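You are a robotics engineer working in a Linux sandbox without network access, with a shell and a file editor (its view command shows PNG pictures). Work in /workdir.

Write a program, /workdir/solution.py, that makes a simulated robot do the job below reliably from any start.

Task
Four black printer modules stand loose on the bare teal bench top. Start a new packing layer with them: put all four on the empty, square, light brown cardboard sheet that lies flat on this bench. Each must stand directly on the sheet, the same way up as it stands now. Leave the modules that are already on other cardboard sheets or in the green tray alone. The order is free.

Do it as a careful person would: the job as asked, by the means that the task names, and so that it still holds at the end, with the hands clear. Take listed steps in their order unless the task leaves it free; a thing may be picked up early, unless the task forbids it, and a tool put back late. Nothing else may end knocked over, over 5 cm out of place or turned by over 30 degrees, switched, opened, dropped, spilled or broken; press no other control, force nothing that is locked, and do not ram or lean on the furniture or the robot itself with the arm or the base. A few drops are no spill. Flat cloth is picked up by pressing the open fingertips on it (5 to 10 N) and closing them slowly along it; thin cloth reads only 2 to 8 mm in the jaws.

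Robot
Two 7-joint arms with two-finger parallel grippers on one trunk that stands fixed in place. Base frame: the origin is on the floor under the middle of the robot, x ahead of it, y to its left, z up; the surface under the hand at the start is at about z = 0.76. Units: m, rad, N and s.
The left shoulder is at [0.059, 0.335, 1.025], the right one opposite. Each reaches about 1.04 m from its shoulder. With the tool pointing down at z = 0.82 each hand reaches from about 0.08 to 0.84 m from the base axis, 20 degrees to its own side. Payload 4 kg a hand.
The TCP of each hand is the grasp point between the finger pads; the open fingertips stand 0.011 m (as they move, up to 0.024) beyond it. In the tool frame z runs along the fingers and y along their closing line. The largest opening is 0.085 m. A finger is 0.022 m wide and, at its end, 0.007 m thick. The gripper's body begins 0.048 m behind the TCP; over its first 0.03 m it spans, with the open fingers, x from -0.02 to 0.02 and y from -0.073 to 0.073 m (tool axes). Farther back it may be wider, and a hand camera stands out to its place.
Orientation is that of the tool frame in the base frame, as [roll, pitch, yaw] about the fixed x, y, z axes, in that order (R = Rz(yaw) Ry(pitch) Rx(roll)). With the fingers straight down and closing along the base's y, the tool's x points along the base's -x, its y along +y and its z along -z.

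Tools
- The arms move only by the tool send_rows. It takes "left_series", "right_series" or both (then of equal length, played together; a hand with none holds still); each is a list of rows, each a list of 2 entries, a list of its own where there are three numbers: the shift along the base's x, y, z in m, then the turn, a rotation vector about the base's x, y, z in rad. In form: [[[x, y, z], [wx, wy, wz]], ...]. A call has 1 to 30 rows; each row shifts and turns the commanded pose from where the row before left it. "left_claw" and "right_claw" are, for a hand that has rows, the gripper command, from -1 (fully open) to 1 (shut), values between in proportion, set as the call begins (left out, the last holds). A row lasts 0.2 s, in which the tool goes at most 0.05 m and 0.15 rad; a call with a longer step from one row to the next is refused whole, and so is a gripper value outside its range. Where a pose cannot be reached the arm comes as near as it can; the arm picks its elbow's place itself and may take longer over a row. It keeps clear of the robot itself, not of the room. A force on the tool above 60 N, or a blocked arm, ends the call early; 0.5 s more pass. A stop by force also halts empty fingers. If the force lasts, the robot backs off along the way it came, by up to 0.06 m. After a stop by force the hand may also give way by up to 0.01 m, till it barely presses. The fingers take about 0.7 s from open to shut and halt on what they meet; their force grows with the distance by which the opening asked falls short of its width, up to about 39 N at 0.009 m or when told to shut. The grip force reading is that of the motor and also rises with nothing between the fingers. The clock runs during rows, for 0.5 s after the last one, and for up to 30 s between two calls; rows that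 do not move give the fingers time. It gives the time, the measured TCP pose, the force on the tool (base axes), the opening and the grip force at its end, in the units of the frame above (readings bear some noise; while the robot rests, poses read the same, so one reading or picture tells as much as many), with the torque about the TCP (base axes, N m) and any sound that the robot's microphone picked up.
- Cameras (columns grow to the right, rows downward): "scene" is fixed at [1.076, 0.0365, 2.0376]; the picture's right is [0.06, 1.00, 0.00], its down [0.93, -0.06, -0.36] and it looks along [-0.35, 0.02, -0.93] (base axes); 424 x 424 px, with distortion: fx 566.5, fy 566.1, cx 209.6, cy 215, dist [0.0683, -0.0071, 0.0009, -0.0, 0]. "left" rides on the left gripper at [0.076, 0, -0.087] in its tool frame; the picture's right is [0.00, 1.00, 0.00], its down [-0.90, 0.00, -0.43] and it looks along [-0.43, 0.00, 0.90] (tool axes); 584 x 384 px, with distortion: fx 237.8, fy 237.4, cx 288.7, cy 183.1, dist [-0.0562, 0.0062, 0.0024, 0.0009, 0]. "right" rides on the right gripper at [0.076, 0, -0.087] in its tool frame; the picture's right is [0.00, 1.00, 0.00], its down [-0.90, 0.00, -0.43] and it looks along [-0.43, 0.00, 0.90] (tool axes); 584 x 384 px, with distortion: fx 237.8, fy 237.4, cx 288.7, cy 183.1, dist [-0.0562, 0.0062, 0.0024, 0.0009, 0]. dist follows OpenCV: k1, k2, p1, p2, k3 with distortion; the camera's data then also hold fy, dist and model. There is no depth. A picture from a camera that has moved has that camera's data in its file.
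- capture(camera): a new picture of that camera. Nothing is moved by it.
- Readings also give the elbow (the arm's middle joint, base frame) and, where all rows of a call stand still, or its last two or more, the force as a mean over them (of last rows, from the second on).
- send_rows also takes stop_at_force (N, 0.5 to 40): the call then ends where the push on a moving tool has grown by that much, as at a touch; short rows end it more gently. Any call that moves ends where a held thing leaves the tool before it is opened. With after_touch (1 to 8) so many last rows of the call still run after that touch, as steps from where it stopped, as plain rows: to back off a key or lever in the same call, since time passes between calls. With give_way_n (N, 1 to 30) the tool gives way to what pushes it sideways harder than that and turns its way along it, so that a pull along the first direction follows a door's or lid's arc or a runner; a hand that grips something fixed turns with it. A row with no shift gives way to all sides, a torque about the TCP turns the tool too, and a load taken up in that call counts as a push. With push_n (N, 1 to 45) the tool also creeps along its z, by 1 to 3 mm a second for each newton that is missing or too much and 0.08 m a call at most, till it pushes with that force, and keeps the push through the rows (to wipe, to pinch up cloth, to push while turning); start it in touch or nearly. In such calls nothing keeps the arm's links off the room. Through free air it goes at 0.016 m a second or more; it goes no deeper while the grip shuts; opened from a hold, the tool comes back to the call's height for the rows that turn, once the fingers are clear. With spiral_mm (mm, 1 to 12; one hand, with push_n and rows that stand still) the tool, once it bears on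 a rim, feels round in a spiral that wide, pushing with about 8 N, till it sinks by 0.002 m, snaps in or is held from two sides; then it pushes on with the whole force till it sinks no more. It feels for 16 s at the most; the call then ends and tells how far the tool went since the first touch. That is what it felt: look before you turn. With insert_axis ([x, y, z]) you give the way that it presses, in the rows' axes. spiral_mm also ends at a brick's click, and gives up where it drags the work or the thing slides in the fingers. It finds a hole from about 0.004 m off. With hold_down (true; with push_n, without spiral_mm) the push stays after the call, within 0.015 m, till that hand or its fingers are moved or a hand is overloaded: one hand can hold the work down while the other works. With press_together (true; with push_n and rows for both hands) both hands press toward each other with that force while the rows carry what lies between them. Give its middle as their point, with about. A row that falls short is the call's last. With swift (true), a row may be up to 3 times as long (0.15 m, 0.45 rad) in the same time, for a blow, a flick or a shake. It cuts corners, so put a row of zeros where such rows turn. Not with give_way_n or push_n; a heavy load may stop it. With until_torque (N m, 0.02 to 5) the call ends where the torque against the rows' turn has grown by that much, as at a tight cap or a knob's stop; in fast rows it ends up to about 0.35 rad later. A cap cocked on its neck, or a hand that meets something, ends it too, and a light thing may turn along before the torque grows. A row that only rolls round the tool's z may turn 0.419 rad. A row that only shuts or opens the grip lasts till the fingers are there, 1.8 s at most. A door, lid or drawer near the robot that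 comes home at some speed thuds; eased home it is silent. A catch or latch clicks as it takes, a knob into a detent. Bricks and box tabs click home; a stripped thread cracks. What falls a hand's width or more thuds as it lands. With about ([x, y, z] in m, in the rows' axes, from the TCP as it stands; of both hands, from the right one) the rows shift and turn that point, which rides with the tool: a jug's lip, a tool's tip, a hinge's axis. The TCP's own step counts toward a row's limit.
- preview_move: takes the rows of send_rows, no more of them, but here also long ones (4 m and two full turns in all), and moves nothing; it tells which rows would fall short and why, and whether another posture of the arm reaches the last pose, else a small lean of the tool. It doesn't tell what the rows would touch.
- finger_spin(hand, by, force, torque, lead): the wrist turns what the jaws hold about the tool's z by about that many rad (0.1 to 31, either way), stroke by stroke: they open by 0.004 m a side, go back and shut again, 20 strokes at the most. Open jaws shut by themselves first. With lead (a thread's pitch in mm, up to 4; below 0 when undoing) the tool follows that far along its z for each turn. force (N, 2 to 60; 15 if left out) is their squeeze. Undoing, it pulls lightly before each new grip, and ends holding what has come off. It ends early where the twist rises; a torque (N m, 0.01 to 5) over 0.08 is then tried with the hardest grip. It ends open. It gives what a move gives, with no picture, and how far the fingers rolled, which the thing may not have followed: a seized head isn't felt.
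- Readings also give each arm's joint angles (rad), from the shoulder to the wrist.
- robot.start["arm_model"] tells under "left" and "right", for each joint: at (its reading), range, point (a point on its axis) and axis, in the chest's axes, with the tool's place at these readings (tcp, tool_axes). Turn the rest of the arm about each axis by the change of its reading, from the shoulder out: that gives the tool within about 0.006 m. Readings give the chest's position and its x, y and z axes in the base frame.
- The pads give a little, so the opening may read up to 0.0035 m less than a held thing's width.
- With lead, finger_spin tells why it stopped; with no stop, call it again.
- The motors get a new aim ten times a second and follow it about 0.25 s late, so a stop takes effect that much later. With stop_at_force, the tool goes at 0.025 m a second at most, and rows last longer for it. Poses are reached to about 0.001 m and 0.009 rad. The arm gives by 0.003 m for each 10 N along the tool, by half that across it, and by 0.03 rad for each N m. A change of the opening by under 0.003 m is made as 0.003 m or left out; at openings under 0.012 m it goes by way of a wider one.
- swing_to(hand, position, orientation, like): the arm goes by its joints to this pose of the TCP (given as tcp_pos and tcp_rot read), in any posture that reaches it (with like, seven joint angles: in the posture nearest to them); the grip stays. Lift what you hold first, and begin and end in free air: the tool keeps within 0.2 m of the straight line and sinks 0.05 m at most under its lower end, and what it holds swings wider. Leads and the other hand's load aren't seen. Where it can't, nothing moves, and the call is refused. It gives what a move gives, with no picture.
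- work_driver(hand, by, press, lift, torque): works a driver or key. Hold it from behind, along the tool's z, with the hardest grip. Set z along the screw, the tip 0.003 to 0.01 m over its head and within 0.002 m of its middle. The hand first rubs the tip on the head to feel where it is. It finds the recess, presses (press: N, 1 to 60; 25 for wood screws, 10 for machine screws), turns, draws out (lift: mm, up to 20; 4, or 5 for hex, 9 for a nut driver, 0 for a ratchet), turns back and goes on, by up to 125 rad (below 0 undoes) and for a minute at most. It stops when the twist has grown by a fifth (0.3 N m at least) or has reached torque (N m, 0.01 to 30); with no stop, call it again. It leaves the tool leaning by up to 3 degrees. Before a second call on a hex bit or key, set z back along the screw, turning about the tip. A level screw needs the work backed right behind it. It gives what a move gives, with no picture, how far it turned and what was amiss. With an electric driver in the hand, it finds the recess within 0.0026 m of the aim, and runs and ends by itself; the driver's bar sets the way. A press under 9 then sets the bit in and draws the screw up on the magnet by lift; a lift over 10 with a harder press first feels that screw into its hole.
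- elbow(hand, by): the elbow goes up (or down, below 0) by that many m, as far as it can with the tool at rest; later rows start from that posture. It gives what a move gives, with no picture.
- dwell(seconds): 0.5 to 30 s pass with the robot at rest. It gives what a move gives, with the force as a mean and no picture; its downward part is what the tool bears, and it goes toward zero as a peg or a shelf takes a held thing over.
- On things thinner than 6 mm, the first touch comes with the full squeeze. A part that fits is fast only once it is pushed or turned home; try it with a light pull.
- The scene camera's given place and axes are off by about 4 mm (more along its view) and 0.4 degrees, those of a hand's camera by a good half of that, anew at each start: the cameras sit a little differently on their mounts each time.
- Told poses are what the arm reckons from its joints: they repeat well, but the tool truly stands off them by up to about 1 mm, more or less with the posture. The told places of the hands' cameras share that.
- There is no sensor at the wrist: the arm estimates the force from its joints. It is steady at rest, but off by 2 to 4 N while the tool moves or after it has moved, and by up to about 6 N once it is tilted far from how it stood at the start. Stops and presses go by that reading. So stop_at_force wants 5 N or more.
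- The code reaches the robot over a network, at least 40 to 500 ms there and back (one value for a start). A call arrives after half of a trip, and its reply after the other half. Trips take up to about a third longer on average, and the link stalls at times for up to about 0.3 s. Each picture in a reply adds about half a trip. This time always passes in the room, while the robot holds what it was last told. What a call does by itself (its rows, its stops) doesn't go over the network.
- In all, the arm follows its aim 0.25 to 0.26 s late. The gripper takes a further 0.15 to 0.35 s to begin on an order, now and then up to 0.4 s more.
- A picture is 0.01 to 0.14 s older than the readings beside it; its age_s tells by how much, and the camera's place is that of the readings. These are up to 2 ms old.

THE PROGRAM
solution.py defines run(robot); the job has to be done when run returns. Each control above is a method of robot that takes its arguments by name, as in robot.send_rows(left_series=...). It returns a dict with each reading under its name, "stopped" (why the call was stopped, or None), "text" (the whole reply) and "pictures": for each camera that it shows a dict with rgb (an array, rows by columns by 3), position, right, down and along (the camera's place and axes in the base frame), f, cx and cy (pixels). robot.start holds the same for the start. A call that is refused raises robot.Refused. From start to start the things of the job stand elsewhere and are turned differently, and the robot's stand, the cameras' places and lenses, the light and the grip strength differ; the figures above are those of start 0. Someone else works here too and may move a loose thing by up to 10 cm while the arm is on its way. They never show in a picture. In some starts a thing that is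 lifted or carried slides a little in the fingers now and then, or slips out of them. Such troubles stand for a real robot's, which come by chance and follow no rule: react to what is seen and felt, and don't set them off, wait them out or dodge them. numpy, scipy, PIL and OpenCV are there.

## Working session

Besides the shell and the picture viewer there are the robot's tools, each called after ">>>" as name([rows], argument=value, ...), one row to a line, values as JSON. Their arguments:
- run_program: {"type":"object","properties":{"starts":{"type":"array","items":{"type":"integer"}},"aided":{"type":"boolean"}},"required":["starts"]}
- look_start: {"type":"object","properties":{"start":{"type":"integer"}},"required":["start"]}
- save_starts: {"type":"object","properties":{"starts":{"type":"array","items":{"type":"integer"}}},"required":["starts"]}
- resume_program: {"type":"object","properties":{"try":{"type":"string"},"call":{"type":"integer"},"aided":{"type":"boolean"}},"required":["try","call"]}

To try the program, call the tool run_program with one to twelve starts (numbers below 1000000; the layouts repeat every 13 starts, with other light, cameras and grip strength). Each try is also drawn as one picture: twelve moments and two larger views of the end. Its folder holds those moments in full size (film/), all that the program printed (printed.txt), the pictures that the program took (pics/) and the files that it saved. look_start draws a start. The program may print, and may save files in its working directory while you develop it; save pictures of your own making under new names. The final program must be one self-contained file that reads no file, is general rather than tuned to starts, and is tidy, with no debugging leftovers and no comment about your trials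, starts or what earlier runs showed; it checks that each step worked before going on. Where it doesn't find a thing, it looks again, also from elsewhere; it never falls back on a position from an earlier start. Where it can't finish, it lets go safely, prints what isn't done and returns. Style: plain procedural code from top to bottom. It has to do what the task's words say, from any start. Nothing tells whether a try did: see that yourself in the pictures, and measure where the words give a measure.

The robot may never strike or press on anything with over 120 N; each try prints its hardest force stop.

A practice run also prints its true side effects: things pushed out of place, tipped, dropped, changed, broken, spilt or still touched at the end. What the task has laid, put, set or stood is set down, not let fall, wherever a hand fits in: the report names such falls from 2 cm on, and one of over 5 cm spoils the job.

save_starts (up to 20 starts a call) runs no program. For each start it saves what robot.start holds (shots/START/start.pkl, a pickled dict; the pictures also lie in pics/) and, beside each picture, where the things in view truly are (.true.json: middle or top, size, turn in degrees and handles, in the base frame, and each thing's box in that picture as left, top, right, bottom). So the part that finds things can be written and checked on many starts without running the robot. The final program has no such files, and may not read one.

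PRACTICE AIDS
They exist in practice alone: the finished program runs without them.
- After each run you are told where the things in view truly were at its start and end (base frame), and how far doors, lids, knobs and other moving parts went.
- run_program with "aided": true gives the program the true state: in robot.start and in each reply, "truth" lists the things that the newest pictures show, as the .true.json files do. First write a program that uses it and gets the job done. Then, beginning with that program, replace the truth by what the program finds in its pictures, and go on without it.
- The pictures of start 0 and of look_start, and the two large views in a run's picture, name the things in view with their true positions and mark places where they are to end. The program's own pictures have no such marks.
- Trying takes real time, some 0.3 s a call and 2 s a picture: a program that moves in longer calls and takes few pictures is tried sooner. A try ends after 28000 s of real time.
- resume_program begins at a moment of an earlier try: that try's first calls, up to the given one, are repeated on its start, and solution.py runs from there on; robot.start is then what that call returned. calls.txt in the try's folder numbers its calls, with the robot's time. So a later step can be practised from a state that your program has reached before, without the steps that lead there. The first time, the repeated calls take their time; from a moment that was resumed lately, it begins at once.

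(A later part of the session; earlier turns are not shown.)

View /workdir/dev/o.png

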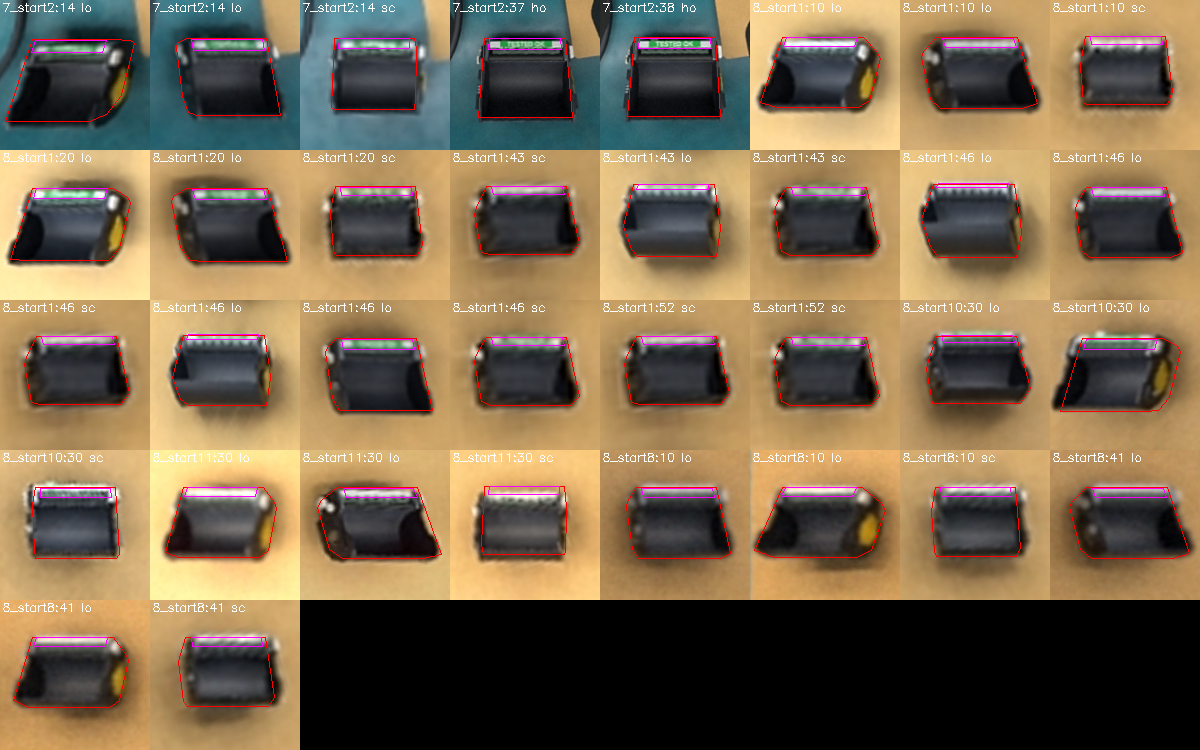

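```bash
cd /workdir; ls; ls dev runs; wc dev/main.py; sed -n 1,330p dev/main.py
```

```text
dev
pics
runs
shots
solution.py
start0
dev:
R.npy
R2.npy
base.py
cam.py
col.py
crops.pkl
crops.py
data.py
ev.py
ev2.py
fa.pkl
fb.pkl
fing.py
fmos.py
fp.py
fplot.py
geo.py
held.pkl
held.py
held2.py
m1.png
m1.py
m2.png
m2.py
m3.py
main.py
main_old.py
mont.py
mont2.py
mos.py
o.png
o1.png
opt.py
p1.py
reach.py
show.py
sum.sh
t1.py
t2.py
t3.py
t4.py
t5.py
t6.py
t7.py
t8.py
tiltexp.py
truth.py
wrap.py

runs:
002_start0
003_start0
004_start0
005_start0
006_start1
006_start2
006_start3
006_start4
006_start5
006_start6
007_start10
007_start11
007_start12
007_start2
007_start7
007_start8
007_start9
008_start1
008_start10
008_start11
008_start8
  761  4280 34482 dev/main.py
"""Stand the four loose printer modules on the empty square cardboard sheet.

Each round surveys the bench, picks the module that is easiest to take, aims at
it with the hand camera, carries it low round whatever stands in the way and
sets it down by touch. The job is done when a survey shows four on the sheet.

A tool pose is (x, y, z, heading, lean): the fingers lean from straight down
toward the heading, the jaws stay level and the hand camera is on the upper side.
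A pose on the bench is (x, y, yaw).
"""
import itertools

import cv2
import numpy as np
from scipy import ndimage
from scipy.spatial.transform import Rotation

COUNT = 4
MAX_ROUNDS = 16
GOOD_FIT = 0.58
BENCH_Z = 0.76
BENCH_COLOUR = np.array([68.0, 134.0, 149.0])
SHEET_HALF = np.array([0.155, 0.1425])
SHEET_THICKNESS = 0.003

# A module's x runs along its print head; its y points from the paper cradle to the head.
MODULE_HALF = np.array([0.036, 0.029])
MODULE_HEIGHT = 0.032
MODULE_PROFILE = [(0.027, 0.029), (0.025, 0.007), (0.022, 0.001), (-0.015, 0.0), (-0.026, 0.011), (-0.028, 0.0275)]
MODULE_SIDE = 0.032
HEAD_BAR = ((-0.028, 0.028), (0.018, 0.026), (0.030,))
CRADLE = ((-0.028, 0.028), (-0.024, 0.010), (0.028,))

SIDES = {"left": 1, "right": -1}
CAMERAS = ("left", "right", "scene")
FULL_OPENING = 0.0853
WRIST_TO_TCP = 0.3095
WRIST_REACH = (0.28, 0.727)
HOVER = 0.06
CLUTTER_HEIGHT = 0.06
LOW_CARRY, HIGH_CARRY = 0.034, 0.047

# Where the left hand looks from, first choice first, and its posture there; the right hand mirrors them.
LOOKOUTS = [(0.58, 0.30, 1.12, -0.15, 0.50), (0.50, 0.26, 1.10, 0.0, 0.0),
            (0.72, 0.17, 1.02, 0.0, 0.60), (0.60, 0.44, 1.05, 0.0, 0.35)]
LOOKOUT_POSTURE = [0.0, 0.15, 0.0, 1.58, -0.08, 0.92, 0.16]

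# The top-view map of the bench: rows run along x, columns along y.
MAP_CORNER = np.array([0.25, -0.80])
MAP_CELL = 0.004
MAP_SHAPE = (250, 400)


# ---------------------------------------------------------------- geometry

def box(xs, ys, zs):
    return np.array(list(itertools.product(xs, ys, zs)), float)


def rectangle(half):
    return np.array([[1, 1], [-1, 1], [-1, -1], [1, -1]]) * half


def turned(points, angle):
    """Points of the plane turned about the origin; the arguments broadcast."""
    x, y = points[..., 0], points[..., 1]
    cos, sin = np.cos(angle), np.sin(angle)
    return np.stack([cos * x - sin * y, sin * x + cos * y], axis=-1)


def to_base(pose, points):
    return np.asarray(pose[:2]) + turned(points, pose[2])


def to_local(pose, points):
    return turned(points - np.asarray(pose[:2]), -pose[2])


def apart(a, b):
    return np.hypot(a[0] - b[0], a[1] - b[1])


def without(modules, module):
    return [other for other in modules if other is not module]


def wrapped(angle, period=2 * np.pi):
    return (angle + period / 2) % period - period / 2


def ramp(values, low, high):
    return np.clip((values - low) / (high - low), 0, 1)


def tool_frame(readings, hand):
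    axes = Rotation.from_euler("xyz", readings[hand + "_tcp_rot"]).as_matrix()
    return np.array(readings[hand + "_tcp_pos"]), axes


def tool_turn(pose):
    return Rotation.from_euler("xyz", [np.pi, -pose[4], pose[3]])


def backed_off(pose, distance):
    """The tool pose drawn back along the fingers."""
    return pose - np.append(tool_turn(pose).apply([0, 0, distance]), [0, 0])


def raised(pose, height):
    return pose + [0, 0, height, 0, 0]


def fingertip_length(opening):
    """How far the fingertips stand beyond the TCP; they advance as they close."""
    return 0.024 - 0.013 * (opening / FULL_OPENING) ** 2.5


# ---------------------------------------------------------------- pictures

def camera_axes(picture):
    return np.array([picture["right"], picture["down"], picture["along"]])


def project(picture, points):
    """Pixels of base-frame points, and their depths."""
    offsets = points - picture["position"]
    depth = offsets @ picture["along"]
    x = offsets @ picture["right"] / np.maximum(depth, 0.01)
    y = offsets @ picture["down"] / np.maximum(depth, 0.01)
    k1, k2, p1, p2, k3 = picture.get("dist", np.zeros(5))
    r2 = np.minimum(x * x + y * y, 4.0)
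    gain = 1 + r2 * (k1 + r2 * (k2 + r2 * k3))
    u = picture["cx"] + picture["f"] * (x * gain + 2 * p1 * x * y + p2 * (r2 + 2 * x * x))
    v = picture["cy"] + picture.get("fy", picture["f"]) * (y * gain + 2 * p2 * x * y + p1 * (r2 + 2 * y * y))
    return np.stack([u, v], axis=-1).astype(np.float32), depth


def fill_hull(image, pixels, value):
    hull = cv2.convexHull(np.round(np.clip(pixels, -2000, 2000) * 16).astype(np.int32))
    cv2.fillConvexPoly(image, hull, value, shift=4)
    return image


def tealness(rgb):
    red, green, blue = np.moveaxis(rgb, -1, 0)
    return (np.minimum(green, blue) - red) / (rgb.max(axis=-1) + 1) * (blue > 0.82 * green)


def colour_layers(rgb):
    """Per pixel: how much it looks like bench, like cardboard, and its brightness (bench = 1)."""
    rgb = cv2.GaussianBlur(rgb.astype(np.float32), (0, 0), 0.6)
    plain = rgb[(tealness(rgb) > 0.28) & (rgb[..., 1] > 60)]
    bench_colour = np.median(plain, axis=0) if len(plain) > 2000 else BENCH_COLOUR
    gains = BENCH_COLOUR / bench_colour
    clipped = rgb.max(axis=-1) > 247
    rgb = np.where(clipped[..., None], rgb * gains.mean(), rgb * gains)
    red, green, blue = np.moveaxis(rgb, -1, 0)
    light = rgb.max(axis=-1) / BENCH_COLOUR.max()
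    bench = ramp(tealness(rgb), 0.08, 0.26) * ramp(light, 0.35, 0.6)
    brown = (red - blue) / (red + 1) * (red > 0.95 * green) * (green > 0.55 * red)
    card = ramp(brown + 0.12 * clipped, 0.14, 0.26) * ramp(light, 0.45, 0.8)
    return np.float32([bench, card, np.minimum(light, 1.3)])


def unhidden(picture, readings, camera):
    """1 where the robot does not stand in the camera's view, else 0."""
    seen = np.ones(picture["rgb"].shape[:2], np.uint8)
    for hand in SIDES:
        tcp, axes = tool_frame(readings, hand)
        opening = readings[hand + "_grip_width"]
        pad, tip = opening / 2 - 0.001, fingertip_length(opening) + 0.002
        parts = [box((-0.016, 0.016), (-0.04, 0.04), (-0.085, -0.047))]
        for side in (1, -1):
            parts.append(box((-0.012, 0.012), (side * pad, side * (pad + 0.014)), (tip - 0.05, tip)))
            parts.append(box((-0.016, 0.016), (side * pad, side * 0.076), (-0.085, tip - 0.038)))
        if MODULE_HALF[1] < opening < FULL_OPENING - 0.004:
            parts.append(box((-0.05, 0.05), (-0.04, 0.04), (-0.045, 0.05)))
        if hand != camera:
            parts.append(box((-0.06, 0.10), (-0.05, 0.05), (-0.2, -0.07)))
            joints = [tcp - 0.15 * axes[:, 2], tcp - 0.31 * axes[:, 2], np.array(readings[hand + "_elbow"])]
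            pixels, depths = project(picture, np.linspace(joints[:-1], joints[1:], 12).reshape(-1, 3))
            for (u, v), depth in zip(pixels, depths):
                if depth > 0.1:
                    cv2.circle(seen, (int(u), int(v)), int(picture["f"] * 0.06 / depth), 0, -1)
        for corners in parts:
            pixels, depths = project(picture, tcp + corners @ axes.T)
            if depths.min() > 0.01:
                fill_hull(seen, pixels, 0)
    return seen


def mount_error(shots):
    """How far a hand camera sits off its told place, in its own axes.

    shots are (picture, TCP, tool axes) with the fingers wide open. The shift is the one that
    lays the known edges of the fingertips and the palm on their edges in the pictures.
    """
    inner, tip = FULL_OPENING / 2 + 0.0003, fingertip_length(FULL_OPENING)
    corners = np.array([[-0.011, inner, tip - 0.03], [-0.011, inner, tip], [0.011, inner, tip],
                        [0.011, inner + 0.007, tip], [0.011, inner + 0.007, tip - 0.008]])
    starts = np.vstack([corners[:-1], [0.0134, 0.006, -0.048]])
    ends = np.vstack([corners[1:], [0.0134, 0.015, -0.048]])
    outward = np.array([[-0.7, -0.7, 0], [0, -1, 0], [0.7, 0, 0.7], [0.7, 0.7, 0], [0.7, 0, 0.7]]) * 0.0008
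    edges = np.linspace(starts, ends, 10)[1:-1]
    probes = np.array([[(edges + way * outward) * [1, side, 1] for side in (1, -1)] for way in (1, -1)])
    probes = probes.reshape(2, -1, 3)
    best = np.zeros(3)
    for step, spans in ((0.001, (7, 7, 8)), (0.00025, (4, 4, 6))):
        shifts = best + step * box(*(range(-n, n + 1) for n in spans))
        contrast = 0
        for picture, tcp, axes in shots:
            bench, card, light = colour_layers(picture["rgb"])
            behind = np.maximum(bench, card) + light
            moves = shifts @ camera_axes(picture)
            pixels, _ = project(picture, (tcp + probes @ axes.T)[:, None] - moves[None, :, None])
            outside, inside = (cv2.remap(behind, p, None, cv2.INTER_LINEAR) for p in pixels)
            contrast = contrast + (outside - inside).mean(axis=1)
        best = shifts[np.argmax(contrast)]
    return best


def make_view(picture, readings, camera, shift):
    """A picture with its camera put right and its layers: bench, card, light, seen."""
    view = dict(picture, position=picture["position"] + shift @ camera_axes(picture))
    seen = unhidden(view, readings, camera).astype(np.float32)
    view["layers"] = cv2.merge([layer * seen for layer in colour_layers(picture["rgb"])] + [seen])
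    return view


def from_above(view, z, corner=MAP_CORNER, cell=MAP_CELL, shape=MAP_SHAPE):
    """The view's layers as they fall on a level grid at the height z."""
    xy = corner + cell * np.stack(np.indices(shape), axis=-1)
    pixels, _ = project(view, np.dstack([xy, np.full(shape, z)]))
    return cv2.split(cv2.remap(view["layers"], pixels, None, cv2.INTER_LINEAR))


def draw_on_map(image, points, value):
    return fill_hull(image, ((points - MAP_CORNER) / MAP_CELL)[:, ::-1], value)


def read_map(image, points):
    cells = np.moveaxis((np.atleast_2d(points) - MAP_CORNER) / MAP_CELL, -1, 0)
    return ndimage.map_coordinates(image, cells, order=1, mode="nearest").reshape(points.shape[:-1])


def disc(radius):
    return cv2.getStructuringElement(cv2.MORPH_ELLIPSE, (2 * round(radius) + 1,) * 2)


def mean_filter(mask):
    return np.float32(mask / mask.sum())


def peaks(image, lowest):
    """Places of the map's local maxima."""
    labels, count = ndimage.label((image >= ndimage.maximum_filter(image, 13) - 0.001) & (image > lowest))
    return [MAP_CORNER + MAP_CELL * np.array(cell) for cell in ndimage.center_of_mass(image, labels, range(1, count + 1))]


def best_match(layers, make_templates, yaws):
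    """Score, row, column and yaw at which the templates agree best with the layers."""
    matches = []
    for yaw in yaws:
        scores = sum(cv2.matchTemplate(layer, template, cv2.TM_CCORR)
                     for layer, template in zip(layers, make_templates(yaw)))
        _, score, _, (column, row) = cv2.minMaxLoc(scores)
        matches.append((score, row, column, yaw))
    return max(matches)


# ---------------------------------------------------------------- finding things

def find_sheet(bench, card):
    """Pose of the square of cardboard that has bare bench all round it, or None."""
    radius, border = 62, 20
    layers = [np.pad(card - bench, border)]

    def masks(yaw):
        blank = np.zeros((2 * radius + 1,) * 2, np.uint8)
        core, whole, wider = (
            fill_hull(blank.copy(), turned(rectangle(SHEET_HALF + grow), yaw)[:, ::-1] / MAP_CELL + radius, 1)
            for grow in (-0.02, -0.002, 0.018))
        return mean_filter(core), mean_filter(whole - core), mean_filter(wider - whole)

    def templates(yaw):
        core, rim, around = masks(yaw)
        return [0.5 * core + rim - around]

    yaw = best_match(layers, templates, np.radians(np.arange(0, 180, 5)))[3]
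    yaws = yaw + np.radians(np.add.outer([0, 90], np.arange(-4, 5)).ravel())
    _, row, column, yaw = best_match(layers, templates, yaws)
    window = layers[0][row:row + 2 * radius + 1, column:column + 2 * radius + 1]
    core, rim, around = ((window * mask).sum() for mask in masks(yaw))
    if core < 0.3 or rim < 0.45 or around > -0.4:
        return None
    return np.append(MAP_CORNER + MAP_CELL * (np.array([row, column]) + radius - border), yaw)


def scene_error(hand_views, scene_view):
    """How far the scene camera sits off, in its own axes, judged by where the hand cameras see the sheet."""
    near, far = (find_sheet(*np.max([from_above(view, BENCH_Z) for view in views], axis=0)[:2])
                 for views in (hand_views, [scene_view]))
    if near is None or far is None or apart(near, far) > 0.04:
        return np.zeros(3)
    return camera_axes(scene_view)[:, :2] @ (near - far)[:2]


def sheet_margin(sheet, points):
    """How far inside the sheet's edge the points lie."""
    return (SHEET_HALF - abs(to_local(sheet, points))).min(axis=-1)


def floor_under(sheet, spot):
    return BENCH_Z + SHEET_THICKNESS * (sheet_margin(sheet, spot[:2]) > 0)


def fit_module(view, spot, floor, cell):
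    """Pose of an upright module near the spot, and a score for its dark outline and bright head."""
    z = floor + MODULE_HEIGHT / 2
    radius, search = round(0.076 / cell), round(0.018 / cell)
    corner = spot[:2] - cell * (radius + search)
    bench, card, light, seen = from_above(view, z, corner, cell, (2 * (radius + search) + 1,) * 2)
    coloured = np.maximum(bench, card)
    layers = [np.maximum(coloured, ramp(light, 0.8, 1.05)) + 0.5 * (1 - seen), light * (1 - coloured)]
    body = np.array([(x, y, up) for x in (-MODULE_SIDE, MODULE_SIDE) for y, up in MODULE_PROFILE])
    camera = view["position"]
    band = disc(0.006 / cell)

    def mask(points, yaw):
        stretch = (camera[2] - z) / (camera[2] - floor - points[:, 2:])
```

```bash
cd /workdir; sed -n 330,900p dev/main.py
```

```text
        stretch = (camera[2] - z) / (camera[2] - floor - points[:, 2:])
        xy = camera[:2] + stretch * (spot[:2] + turned(points[:, :2], yaw) - camera[:2])
        pixels = np.clip((xy - spot[:2]) / cell + radius, 2, 2 * radius - 2)
        return fill_hull(np.zeros((2 * radius + 1,) * 2, np.uint8), pixels[:, ::-1], 1)

    def templates(yaw):
        shape, bar = mask(body, yaw), mask(box(*HEAD_BAR), yaw)
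        around = cv2.dilate(shape, band) - shape
        rim = (shape - cv2.erode(shape, band)) * (1 - cv2.dilate(bar, band))
        return [mean_filter(around) - mean_filter(rim),
                0.5 * (mean_filter(bar) - mean_filter(mask(box(*CRADLE), yaw)))]

    yaw = best_match(layers, templates, np.radians(np.arange(0, 360, 10)))[3]
    _, row, column, yaw = best_match(layers, templates, yaw + np.radians(np.arange(-7, 8)))
    window = np.s_[row:row + 2 * radius + 1, column:column + 2 * radius + 1]
    outline, head = ((layer[window] * template).sum() for layer, template in zip(layers, templates(yaw)))
    in_view = (seen[window] * mean_filter(mask(body, yaw))).sum()
    pose = np.append(corner + cell * (np.array([row, column]) + radius), wrapped(yaw))
    return pose, min(outline + head, 5 * head) * (in_view > 0.95)


def small_things(bare):
    """Map of what covers the bench top and is not too bulky to be a module."""
    bench_top = fill_hull(np.zeros_like(bare), cv2.findNonZero(cv2.morphologyEx(bare, cv2.MORPH_OPEN, disc(4))), 1)
    covered = bench_top * (1 - bare)
    bulky = cv2.dilate(cv2.erode(covered, disc(0.044 / MAP_CELL)), disc(0.06 / MAP_CELL))
    return np.float32(covered > bulky)


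def find_modules(views, sheet, bare):
    """Poses of the upright modules that stand free on the bench or the sheet, surest first."""
    small = small_things(bare)
    fits = []
    for view in views:
        bench, _, light, seen = from_above(view, BENCH_Z + 0.6 * MODULE_HEIGHT)
        dark = seen * (1 - ramp(light, 0.5, 0.8)) * (1 - bench)
        for spot in peaks(cv2.filter2D(dark, -1, mean_filter(disc(0.032 / MAP_CELL))), 0.3):
            if read_map(small, spot) < 0.5:
                continue
            pose, score = fit_module(view, spot, floor_under(sheet, spot), 0.002)
            if score > GOOD_FIT:
                fits.append((score - 0.2 * np.linalg.norm(view["position"] - [*spot, BENCH_Z]), pose))
    modules = []
    for _, pose in sorted(fits, key=lambda fit: -fit[0]):
        if all(apart(pose, other) > 0.05 for other in modules):
            modules.append(pose)
    return modules


def blank_world():
    return {"sheet": None, "modules": [], "bench": np.zeros(MAP_SHAPE, np.float32),
            "card": np.zeros(MAP_SHAPE, np.float32)}


def take_in(world, views):
    """Update the world from new views; what they do not show stays as it was."""
    layers = np.array([from_above(view, BENCH_Z + SHEET_THICKNESS / 2) for view in views])
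    bench, card, _, seen = layers.max(axis=0)
    world["bench"] = np.maximum(bench, world["bench"] * (1 - card) * (layers[:, 3].sum(axis=0) < 1.5))
    world["card"] = np.maximum(card, world["card"] * (1 - bench) * (layers[:, 3].sum(axis=0) < 1.5))
    sheet = world["sheet"] = find_sheet(world["bench"], world["card"])
    if sheet is None:
        return
    on_sheet = draw_on_map(np.zeros(MAP_SHAPE, np.float32), to_base(sheet, rectangle(SHEET_HALF + 0.012)), 1)
    found = find_modules(views, sheet, np.uint8(np.maximum(bench, card * on_sheet) + 1 - seen > 0.5))
    hidden = [old for old in world["modules"] if all(apart(old, new) > 0.05 for new in found)
              and read_map(np.maximum(bench, card), old[:2]) < 0.5]
    world["modules"] = found + hidden
    clutter = np.uint8(np.maximum(world["bench"], world["card"] * on_sheet) < 0.5)
    for module in world["modules"]:
        draw_on_map(clutter, to_base(module, rectangle(MODULE_HALF + 0.022)), 0)
    clutter = cv2.morphologyEx(clutter, cv2.MORPH_OPEN, np.ones((3, 3), np.uint8))
    inside, outside = (cv2.distanceTransform(m, cv2.DIST_L2, cv2.DIST_MASK_PRECISE) for m in (clutter, 1 - clutter))
    world["room"] = MAP_CELL * (outside - inside)


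def stands_on(sheet, module):
    return sheet_margin(sheet, to_base(module, rectangle(MODULE_HALF))).min() > 0.012


# ---------------------------------------------------------------- planning

def distance_to_modules(modules, points):
    distance = np.ones(points.shape[:-1])
    for module in modules:
        beyond = abs(to_local(module, points)) - MODULE_HALF
        signed = np.linalg.norm(np.maximum(beyond, 0), axis=-1) + np.minimum(beyond.max(axis=-1), 0)
        distance = np.minimum(distance, signed)
    return distance


def crowding(clearance):
    return np.clip(1 - clearance / 0.025, 0, 2) ** 2


def gripper_cost(world, others, pose, opening):
    """Cost for how near the open gripper comes to other things in this pose."""
    tip, pad = fingertip_length(opening), opening / 2
    sections = [(0.011, pad + 0.008, tip), (0.011, pad + 0.013, tip - 0.014), (0.014, pad + 0.02, tip - 0.04),
                (0.02, 0.073, -0.048), (0.02, 0.073, -0.078), (0.04, 0.02, -0.08), (0.06, 0.02, -0.105)]
    points = np.vstack([box((-x, 0, x), (-y, y), (z,)) for x, y, z in sections])
    points = pose[:3] + tool_turn(pose).apply(points)
    height = points[:, 2] - BENCH_Z
    to_modules = np.maximum(distance_to_modules(others, points[:, :2]), height - MODULE_HEIGHT)
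    to_clutter = np.maximum(read_map(world["room"], points[:, :2]), height - CLUTTER_HEIGHT)
    return 2 * crowding(to_modules.min()) + 0.5 * crowding(to_clutter.min())


def stretch_cost(shoulder, poses):
    """Cost of a nearly straight or tightly folded arm; infinite out of reach."""
    x, y, z, heading, lean = np.moveaxis(poses, -1, 0)
    back = WRIST_TO_TCP * np.sin(lean)
    wrist = np.stack([x - back * np.cos(heading), y - back * np.sin(heading), z + WRIST_TO_TCP * np.cos(lean)], -1)
    span = np.linalg.norm(wrist - shoulder, axis=-1)
    cost = 0.5 * ramp(span, 0.68, WRIST_REACH[1]) ** 2 + ramp(-span, -0.42, -WRIST_REACH[0]) ** 2
    return np.where((span > WRIST_REACH[0]) & (span < WRIST_REACH[1]) & (abs(heading) < 1.6), cost, np.inf)


def slots(sheet):
    return to_base(sheet, rectangle(0.44 * SHEET_HALF))


def set_down_poses(world, others, shoulder, grip):
    """(cost, tool pose) for standing the gripped module in a free slot, square to the sheet."""
    sheet = world["sheet"]
    loose = [module for module in others if not stands_on(sheet, module)]
    squared = grip["pose"][3] + wrapped(sheet[2] - grip["pose"][3], np.pi / 2)
    options = []
    for slot in slots(sheet):
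        if any(apart(slot, module) < 0.1 for module in others):
            continue
        in_the_way = -np.mean([apart(slot, module) for module in loose]) if loose else 0
        for heading in squared + np.array([-0.5, 0, 0.5]) * np.pi:
            xy = slot - turned(grip["module"][:2], heading)
            pose = np.array([*xy, BENCH_Z + SHEET_THICKNESS + grip["height"], heading, grip["pose"][4]])
            cost = stretch_cost(shoulder, pose) + 0.2 * (abs(heading - grip["pose"][3]) + abs(heading))
            if np.isfinite(cost):
                options.append((cost + 3 * in_the_way, pose))
    return sorted(options, key=lambda option: option[0])


def grips_for(world, module, others, shoulder):
    """(cost, grip) for the ways in which one arm can take the module.

    Far modules need a lean, and at the very end of the reach also a hold near
    the module's near side, or jaws a little askew, which turn it as they close.
    """
    options = []
    floor = floor_under(world["sheet"], module)
    for quarter in range(4):
        width = 2 * MODULE_HALF[1 - quarter % 2] - 0.001
        skews = (0, -5, 5) if quarter % 2 else (0, -5, 5, -10, 10, -15, 15)
        for skew, lean, near in itertools.product(np.radians(skews), np.radians(range(0, 51, 5)), (0, 0.007, 0.014)):
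            square = module[2] + quarter * np.pi / 2
            heading = wrapped(square + skew)
            xy = module[:2] - turned(np.array([near, 0]), square)
            height = 0.006 + fingertip_length(width) * np.cos(lean) + 0.011 * np.sin(lean)
            pose = np.array([*xy, floor + height, heading, lean])
            cost = stretch_cost(shoulder, pose)
            if not np.isfinite(cost):
                continue
            opening = min(FULL_OPENING, width + 0.018 + 0.05 * abs(skew))
            cost += 2 * (lean - 0.3) ** 2 + 4 * abs(skew) + 20 * near + 0.2 * abs(heading)
            cost += gripper_cost(world, others, pose, opening)
            held = np.append(turned(module[:2] - xy, -heading), module[2] - heading)
            options.append((cost, {"pose": pose, "height": height, "width": width, "opening": opening, "module": held}))
    return sorted(options, key=lambda option: option[0])


def plan_route(world, others, shoulder, grip, start, end):
    """Cost, tool waypoints and carrying height from start to end.

    The route has one bend and turns on one of its legs. It stays low unless it cannot get round something.
    """
    corners = rectangle(MODULE_HALF)
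    outline = to_base(grip["module"], np.linspace(corners, np.roll(corners, 1, axis=0), 5)[1:].reshape(-1, 2))
    fingers = box((-0.04, -0.015, 0.01), (-grip["width"] / 2 - 0.014, grip["width"] / 2 + 0.014), (0,))
    outline = np.vstack([outline, fingers[:, :2]])
    middle, span = (start + end) / 2, abs(end - start)[:2] / 2 + 0.12
    bends = middle + np.pad(box(*(np.linspace(-s, s, 11) for s in span), (0,)), ((0, 0), (0, 2)))
    bends = np.vstack([bends, bends])
    bends[:, 3] = np.repeat([start[3], end[3]], len(bends) // 2)
    paths = np.concatenate([np.linspace(start, bends, 16), np.linspace(bends, end, 16)]).swapaxes(0, 1)
    points = paths[..., None, :2] + turned(outline, paths[..., 3:4])
    clearance = np.minimum(distance_to_modules(others, points), read_map(world["room"], points)).min(axis=-1)
    steps = np.linalg.norm(np.diff(paths[..., :2], axis=1, prepend=paths[:, :1, :2]), axis=-1)
    needed = np.minimum(0.01, clearance[:, :1] - 0.002 + 0.1 * steps.cumsum(axis=1))
    blocked = (clearance < needed).any(axis=1)
    costs = (steps * (1 + 8 * crowding(clearance - 0.01))).sum(axis=1) + 3 * blocked
    costs += np.where(np.isfinite(stretch_cost(shoulder, paths)).all(axis=1), 0, 10)
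    best = np.argmin(costs)
    return costs[best], [start, bends[best], end], HIGH_CARRY if blocked[best] else LOW_CARRY


def plan_delivery(world, others, shoulder, grip, start):
    """The cheapest (cost, waypoints, carrying height) into a free slot, or None."""
    plans = []
    for cost, end in set_down_poses(world, others, shoulder, grip)[:5]:
        route_cost, waypoints, carry = plan_route(world, others, shoulder, grip, start, end)
        plans.append((cost + route_cost + gripper_cost(world, others, end, grip["opening"]), waypoints, carry))
    return min(plans, key=lambda plan: plan[0], default=None)


def best_grip(world, module, others, shoulder, like=None):
    """The cheapest (cost, grip) with which the arm reaches a free slot too, or None."""
    options = []
    for cost, grip in grips_for(world, module, others, shoulder):
        if like is not None and abs(grip["pose"][3] - like["pose"][3]) > 0.6:
            continue
        places = set_down_poses(world, others, shoulder, grip)
        if places:
            options.append((cost + places[0][0], cost, grip))
        if len(options) == 15:
            break
    return min(options, key=lambda option: option[0])[1:] if options else None


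def choose_pick(rig, world, failures):
    """The hand, module and grip to go on with, or None. Picks that failed before come last."""
    picks = []
    for module, hand in itertools.product(world["modules"], SIDES):
        if min(apart(module, slot) for slot in slots(world["sheet"])) < 0.03 and stands_on(world["sheet"], module):
            continue
        others, shoulder = without(world["modules"], module), rig["shoulder"][hand]
        choice = best_grip(world, module, others, shoulder)
        if choice is None:
            continue
        cost, grip = choice
        cost += plan_delivery(world, others, shoulder, grip, grip["pose"])[0]
        cost += sum(2 + (hand == tried) for tried, place in failures if apart(module, place) < 0.03)
        picks.append((cost - SIDES[hand] * module[1], hand, module, grip))
    return min(picks, key=lambda pick: pick[0])[1:] if picks else None


# ---------------------------------------------------------------- moving and looking

def move(rig, hand, waypoints, step=0.04, **options):
    """Take the tool through the waypoints; True if it got to the last one."""
    poses = [rig["pose"][hand]]
    for waypoint in waypoints:
        change = waypoint - poses[-1]
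        count = max(np.linalg.norm(change[:3]) / step, np.linalg.norm(change[3:]) / (3 * step), 1)
        poses.extend(np.linspace(poses[-1], waypoint, int(np.ceil(count)) + 1)[1:])
    poses = np.array(poses)
    for first in range(0, len(poses) - 1, 30):
        part = poses[first:first + 31]
        rows = [[(b - a)[:3].tolist(), (tool_turn(b) * tool_turn(a).inv()).as_rotvec().tolist()]
                for a, b in zip(part, part[1:])]
        readings = rig["readings"] = rig["robot"].send_rows(**{hand + "_series": rows}, **options)
        rig["pose"][hand] = part[-1]
        reached = measured_pose(readings, hand)
        if readings["stopped"] or np.linalg.norm((reached - part[-1]) * [1, 1, 1, 0.1, 0.1]) > 0.005:
            rig["pose"][hand] = reached
            return False
    return True


def measured_pose(readings, hand):
    _, pitch, yaw = readings[hand + "_tcp_rot"]
    return np.array([*readings[hand + "_tcp_pos"], yaw, -pitch])


def set_jaws(rig, hand, opening):
    move(rig, hand, [rig["pose"][hand]], **{hand + "_claw": 1 - 2 * opening / FULL_OPENING})


def holding(rig, hand, grip):
    return -0.006 < rig["readings"][hand + "_grip_width"] - grip["width"] < 0.008


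def look(rig, camera):
    picture = rig["robot"].capture(camera=camera)["pictures"][camera]
    readings = rig["readings"]
    if camera in SIDES and len(rig["shots"][camera]) < 5 and readings[camera + "_grip_width"] > FULL_OPENING - 0.001:
        rig["shots"][camera].append((picture, *tool_frame(readings, camera)))
        rig["shift"][camera] = mount_error(rig["shots"][camera])
    return make_view(picture, readings, camera, rig["shift"][camera])


def go_to_lookout(rig, hand, lookout):
    side = SIDES[hand]
    pose = np.array(lookout) * [1, side, 1, side, 1]
    if np.allclose(rig["pose"][hand], pose):
        return
    try:
        rig["readings"] = rig["robot"].swing_to(
            hand=hand, position=pose[:3].tolist(), orientation=tool_turn(pose).as_euler("xyz").tolist(),
            like=LOOKOUT_POSTURE)
        rig["pose"][hand] = pose
    except rig["robot"].Refused:
        move(rig, hand, [pose])


def survey(rig):
    """Look the bench over, from further places too as long as something is missing."""
    world = blank_world()
    for lookout in LOOKOUTS:
        for hand in SIDES:
            go_to_lookout(rig, hand, lookout)
        *hand_views, scene_view = (look(rig, camera) for camera in CAMERAS)
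        error = scene_error(hand_views, scene_view)
        rig["shift"]["scene"] += error
        scene_view["position"] += error @ camera_axes(scene_view)
        take_in(world, hand_views + [scene_view])
        if world["sheet"] is not None and len(world["modules"]) >= COUNT:
            break
    for hand in SIDES:
        go_to_lookout(rig, hand, LOOKOUTS[0])
    return world


# ---------------------------------------------------------------- the steps of one round

def aim(rig, world, hand, module, grip):
    """Hover before the module and correct by the hand camera. Gives the grip, or None if it is not there."""
    others = world["modules"] = without(world["modules"], module)
    draw_on_map(world["bench"], to_base(module, rectangle(MODULE_HALF + 0.022)), 1)
    hover = backed_off(grip["pose"], HOVER)
    if not move(rig, hand, [raised(hover, 0.09), hover]):
        return None
    for _ in range(4):
        module, score = fit_module(look(rig, hand), module, floor_under(world["sheet"], module), 0.001)
        choice = best_grip(world, module, others, rig["shoulder"][hand], like=grip)
        if score < GOOD_FIT or choice is None:
            return None
        change = choice[1]["pose"] - grip["pose"]
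        grip = choice[1]
        if not move(rig, hand, [backed_off(grip["pose"], HOVER)], 0.02):
            return None
        if np.linalg.norm(change[:2]) < 0.008 and abs(change[3]) < 0.1:
            return grip
    return None


def grasp(rig, hand, grip):
    """Go down round the module and close on it; True if the jaws read its width."""
    if grip["opening"] < FULL_OPENING:
        set_jaws(rig, hand, grip["opening"])
    if not move(rig, hand, [grip["pose"]], 0.005, stop_at_force=10):
        return False
    set_jaws(rig, hand, 0)
    return holding(rig, hand, grip)


def carry(rig, world, hand, grip):
    """Lift the module and bring it over a free slot; True if it is held there.

    The bench is looked at again before each leg and at its end, as things may have been moved.
    """
    here, shoulder = grip["pose"], rig["shoulder"][hand]
    if not move(rig, hand, [raised(here, LOW_CARRY)], 0.008) or not holding(rig, hand, grip):
        return False
    for _ in range(5):
        take_in(world, [look(rig, camera) for camera in CAMERAS])
        if world["sheet"] is None:
            return False
        places = set_down_poses(world, world["modules"], shoulder, grip)
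        if any(apart(here, pose) < 0.012 and abs(here[3] - pose[3]) < 0.1 for _, pose in places):
            return True
        plan = plan_delivery(world, world["modules"], shoulder, grip, here)
        if plan is None:
            return False
        _, waypoints, gap = plan
        level = [np.array([*pose[:2], BENCH_Z + grip["height"] + gap, *pose[3:]]) for pose in waypoints]
        here = waypoints[-1]
        if not move(rig, hand, level, 0.02) or not holding(rig, hand, grip):
            return False
    return False


def set_down(rig, hand, grip):
    """Lower what the jaws hold until it bears on the surface."""
    pose = rig["pose"][hand].copy()
    pose[2] = BENCH_Z + grip["height"] - 0.004
    for force in (6, 10):
        move(rig, hand, [pose], 0.002, stop_at_force=force)
        if rig["pose"][hand][2] < BENCH_Z + SHEET_THICKNESS + grip["height"] + 0.003:
            break


def let_go(rig, hand, grip):
    """Open, draw back along the fingers and rise clear."""
    set_jaws(rig, hand, grip["opening"])
    back = backed_off(rig["pose"][hand], HOVER)
    move(rig, hand, [back], 0.015)
    move(rig, hand, [raised(back, 0.13)], **{hand + "_claw": -1})


def transfer(rig, world, hand, module, grip):
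    """Move one module onto the sheet. Gives None, or what went wrong; it ends with the hand empty and clear."""
    aimed = aim(rig, world, hand, module, grip)
    if aimed is None:
        move(rig, hand, [raised(rig["pose"][hand], 0.13)])
        return "the module was not found where it had stood"
    trouble = None
    if not grasp(rig, hand, aimed):
        trouble = "the grip failed"
    else:
        if not carry(rig, world, hand, aimed):
            trouble = "the module did not get to its slot"
        if holding(rig, hand, aimed):
            set_down(rig, hand, aimed)
    let_go(rig, hand, aimed)
    return trouble


def run(robot):
    start = robot.start
    chest, chest_axes = np.array(start["chest position"]), np.array(start["chest axes"])
    rig = {"robot": robot, "readings": start, "shift": {camera: np.zeros(3) for camera in CAMERAS},
           "pose": {hand: measured_pose(start, hand) for hand in SIDES},
           "shots": {hand: [(start["pictures"][hand], *tool_frame(start, hand))] for hand in SIDES},
           "shoulder": {hand: chest + start["arm_model"][hand]["point"][1] @ chest_axes for hand in SIDES}}
    failures = []
    for rounds_left in range(MAX_ROUNDS, -1, -1):
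        world = survey(rig)
        if world["sheet"] is None:
            print("Not done: the square cardboard sheet was not found.")
            return
        placed = sum(stands_on(world["sheet"], module) for module in world["modules"])
        if placed >= COUNT:
            print("Done: all four modules stand on the sheet.")
            return
        pick = choose_pick(rig, world, failures) if rounds_left else None
        if pick is None:
            print(f"Not done: only {placed} of the {COUNT} modules stand on the sheet.")
            return
        hand, module, grip = pick
        trouble = transfer(rig, world, hand, module, grip)
        if trouble:
            print(f"Looking again: {trouble}.")
            failures.append((hand, module))
```

```bash
cd /workdir/dev; cat wrap.py; echo ------; cat sum.sh; echo ------; cat data.py; echo ------; cat crops.py; echo ------; diff main.py m2.py; echo -----; cat held2.py; echo -----; cat tiltexp.py
```

```text
# ---- development wrapper
import pickle as _pk, time as _tm
_run=run; _LOG=[]; _T={'truth':None}
_TXT=[]; _print=print
def _say(*a): _TXT.append(' '.join(map(str,a)))
def print(*a): _say('>>',*a); _print(*a)
def _f(a,n=3): return np.round(np.asarray(a,float),n).tolist()
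def _tp():
    out=[]
    for t in _T['truth'] or []:
        if 'printer module' in t['name'] and t['centre'][1]<0.56:
            p=np.array([*t['centre'][:2],np.radians(t['yaw'])])
            if t['size'][1]>.07: p[:2]=to_base(p,np.array([0,-0.010]))
            out.append((p,t['centre'][2],t.get('tilt')))
    return out
def _err(m):
    T=_tp()
    if not T: return ''
    p,z,tl=min(T,key=lambda q:apart(q[0],m))
    return f"err {_f(to_local(p,m[:2])*1000,1)} {np.degrees(wrapped(m[2]-p[2])):.0f}deg z{z} t{tl}"
class _R:
    def __init__(s,r): s.r=r; s.start=r.start; s.Refused=r.Refused; s.n=0
    def __getattr__(s,k):
        def call(**kw):
            s.n+=1
            try: o=getattr(s.r,k)(**kw)
            except s.r.Refused as e: _say('  REFUSED',k,e); raise
            if k=='capture': _T['truth']=o.get('truth')
            elif k!='preview_move':
                h=kw.get('hand') or ('left' if 'left_series' in kw else 'right')
                extra=[l for l in o['text'].split('\n') if not l.startswith(('left_','right_','time','chest','left joints','right joints'))]
                _say(f"  #{s.n} {o['time']} {k[:5]} {h[0]} n{len(kw.get(h+'_series',[]))} {_f(measured_pose(o,h))} F{o[h+'_force']} w{o[h+'_grip_width']} q{_f(o[h+'_joint angles'],2)}",*extra)
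            return o
        return call
_look=look
def look(rig,camera):
    v=_look(rig,camera)
    _LOG.append({'camera':camera,'picture':{k:x for k,x in v.items() if k!='layers'},'shift':rig['shift'].get(camera),'readings':{k:x for k,x in rig['readings'].items() if k not in('pictures','truth','text')},'truth':_T['truth'],'n':rig['robot'].n})
    if camera in SIDES and rig['pose'][camera][2]<0.9 and rig['readings'][camera+'_grip_width']<0.08: _say('  HELD',[(_f(p),z,t) for p,z,t in _tp() if apart(p,rig['pose'][camera])<.05])
    return v
_ti=take_in
def take_in(world,views):
    t=_tm.process_time(); _ti(world,views)
    _say('WORLD',None if world['sheet'] is None else _f(world['sheet']),[_f(m) for m in world['modules']],f'{_tm.process_time()-t:.1f}s')
_fm=fit_module
def fit_module(view,spot,floor,cell):
    p,s=_fm(view,spot,floor,cell)
    if cell<0.0015: _say('  FIT',_f(p),f'{s:.2f}',_err(p))
    return p,s
_cp=choose_pick
def choose_pick(*a):
    t=_tm.process_time(); p=_cp(*a)
    if p: _say('PICK',p[0],_f(p[1]),{k:_f(v) for k,v in p[2].items()},f'{_tm.process_time()-t:.1f}s')
    return p
_pd=plan_delivery
def plan_delivery(*a):
    p=_pd(*a)
    import sys
    if p and sys._getframe(1).f_code.co_name=='carry': _say('  ROUTE',f'{p[0]:.2f}',[_f(w) for w in p[1]],p[2])
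    return p
def run(robot):
    try: _run(_R(robot))
    finally: _pk.dump(_LOG,open('log.pkl','wb')); open('dev.txt','w').write('\n'.join(_TXT)+'\n')
------
#!/bin/bash
# compact log of a run folder
sed -E 's/ q\[[^]]*\]//; s/stopped in row/STOP/; s/\((left|right) hand\): the force on the tool changed.*/F/; s/send_ //; s/, /,/g' $1/dev.txt | cut -c1-${2:-190}
------
import sys,json,pickle,glob,os; sys.path.insert(0,'dev')
import numpy as np
from main import *
def tpose(t):
    p=np.array([*t['centre'][:2],np.radians(t['yaw'])])
    if t['size'][1]>.07: p[:2]=to_base(p,np.array([0,-0.010]))
    return p
def entries(pattern='runs/*'):
    for r in sorted(glob.glob(pattern)):
        if not os.path.exists(r+'/log.pkl'): continue
        L=pickle.load(open(r+'/log.pkl','rb'))
        for i,e in enumerate(L):
            if not isinstance(e,dict) or not e.get('truth') or 'picture' not in e or 'shift' not in e: continue
            e['id']=f"{r[5:]}:{i}"
            c=e['camera']
            e['kind']='scene' if c=='scene' else 'lookout' if e['readings'][c+'_tcp_pos'][2]>.95 else 'hover' if e['readings'][c+'_grip_width']>.084 else 'carry'
            e['mods']=[(tpose(t),t['centre'][2],t.get('tilt',0),t['name'][0]+('r' if t['size'][1]>.07 else '')) for t in e['truth'] if 'printer module' in t['name'] and t['centre'][1]<.55 and t['centre'][0]<1.1]
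            yield e
def V(e): return make_view(e['picture'],e['readings'],e['camera'],np.zeros(3))
------
# cache crops round each true module, grouped by look
from data import *
out=[]; keys=set(); E_=list(entries()); i=0
while i<len(E_):
  n=3 if [e['camera'] for e in E_[i:i+3]]==list(CAMERAS) else 1
  G=E_[i:i+n]; i+=n
  if any(e['kind']=='carry' for e in G): continue
  mods={tuple(np.round(m[0],3)):m for e in G for m in e['mods']}.values(); vs=None
  for p,z,tilt,nm in mods:
    if z>.783 or 2<tilt<22 or tilt>28: continue
    if tilt>20 and nm[-1]=='r': p=p.copy(); p[:2]=to_base(p,np.array([0,.001]))
    key=(G[0]['id'].split(':')[0],n,tuple(np.round(G[0]['picture']['position'],2)),tuple(np.round(p,2)),tilt>20)
    if key in keys: continue
    keys.add(key); floor=0.763 if z-.002*(tilt>20)>.7775 else .76; views=[]
    vs=vs or [V(e) for e in G]
    for e,v in zip(G,vs):
        px,d=project(v,np.c_[to_base(p,rectangle(np.array([.1,.1]))).repeat(2,0),[.76,.8]*4])
        if d.min()<.02: continue
        H,W=v['rgb'].shape[:2]
        x0,y0=np.clip(px.min(0).astype(int)-2,0,[W,H]); x1,y1=np.clip(px.max(0).astype(int)+3,0,[W,H])
        if x1-x0<10 or y1-y0<10: continue
        if from_above(v,.78,p[:2]-.04,.004,(21,21))[3].mean()<.9: continue
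        c={k:x for k,x in v.items() if k not in('rgb','layers')}; c['cx']-=x0; c['cy']-=y0
        c['rgb']=v['rgb'][y0:y1,x0:x1].copy(); c['layers']=v['layers'][y0:y1,x0:x1].copy(); c['kind']=e['kind']; c['range']=float(np.linalg.norm(v['position']-[*p[:2],.78]))
        views.append(c)
    if views and (n==3 or views[0]['range']<.25) and not G[0]['id'].startswith('005'): out.append(dict(views=views,pose=p,floor=floor,tilt=tilt,name=nm,id=G[0]['id'],hover=n==1))
pickle.dump(out,open('dev/crops.pkl','wb'))
import collections; print(collections.Counter((o['hover'],o['tilt']>20,len(o['views'])) for o in out))
------
317,318c317,318
< def fit_module(view, spot, floor, cell):
<     """Pose of an upright module near the spot, and a score for its dark outline and bright head."""
---
> def fit_module(view, spot, floor, tilt, cell):
>     """Pose of a module with this tilt near the spot, and a score for its dark outline and bright head."""
330,331c330,332
<         stretch = (camera[2] - z) / (camera[2] - floor - points[:, 2:])
<         xy = camera[:2] + stretch * (spot[:2] + turned(points[:, :2], yaw) - camera[:2])
---
>         turn = Rotation.from_euler("xz", [-tilt, yaw])
>         points = [*spot[:2], z + 0.005 * tilt] + turn.apply(points - [0, 0, MODULE_HEIGHT / 2])
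>         xy = camera[:2] + (points[:, :2] - camera[:2]) * (camera[2] - z) / (camera[2] - points[:, 2:])
347c348
<     pose = np.append(corner + cell * (np.array([row, column]) + radius), wrapped(yaw))
---
>     pose = np.append(corner + cell * (np.array([row, column]) + radius), [wrapped(yaw), tilt])
-----
from data import *
H=pickle.load(open('dev/held.pkl','rb')); R=[]; prev=None
for o in H:
    v=o['picture']; b,c,l=colour_layers(v['rgb']); g=np.maximum(b,c)
    loc=to_local(o['tool'][[0,1,3]],o['pose'][:2]); near=min((0,.007,.014),key=lambda n:abs(loc[0]-n)) if o['tilt']<5 else 0
    yaw=o['tool'][3]+np.round(wrapped(o['pose'][2]-o['tool'][3])/(np.pi/2))*np.pi/2
    B=np.array([(x,y,z) for x in(-.032,.032) for y,z in MODULE_PROFILE]); P=np.c_[to_base([*to_base(o['tool'][[0,1,3]],np.array([near,0])),yaw],B[:,:2]),B[:,2]+o['floor']]
    m=fill_hull(np.zeros(g.shape,np.uint8),project(v,P)[0],1)
    R.append((o['drop']*1000+30*np.sin(np.radians(o['tilt'])),(g*m).sum()/m.sum(),o['id'],round(o['drop']*1000),o['tilt'],round(loc[0]*1000)))
R.sort(key=lambda r:-r[1])
for r in R[:22]: print(f"hang {r[0]:.0f} ground {r[1]:.3f}",r[2:])
print([(round(r[0]),round(r[1],2)) for r in R[22:] if r[0]>7])
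-----

# ---- experiment: release tilted
_gf=grips_for
def grips_for(*a):
    o=_gf(*a); across=[x for x in o if x[1]['width']>.065]
    return sorted([(c+(0 if g['width']>.065 else 3),g) for c,g in o],key=lambda x:x[0])
_sd=set_down; _ANG=[25,22,30,18,25,35,25,25]
def set_down(rig,hand,grip):
    if grip['width']>.065:
        nose_far=np.sin(grip['module'][2])<0   # head points along heading
        a=np.radians(_ANG[len(_LOG)%8]); p=rig['pose'][hand].copy()
        want=p[4]-a if nose_far else p[4]+a; kind='NOSE'
        if want>.87: want=p[4]-a*1.3; kind='REAR'
        q=p.copy(); q[4]=want; q[2]+=0.005
        ok=move(rig,hand,[q],0.03)
        _say('  TILTED',kind,round(np.degrees(abs(want-p[4]))),ok,_f(p[:2]))
    _sd(rig,hand,grip)
_sv=survey
def survey(rig):
    w=_sv(rig); _say('  TRUE',[(_f(p[:2],2),z,t) for p,z,t in _tp()]); return w
```

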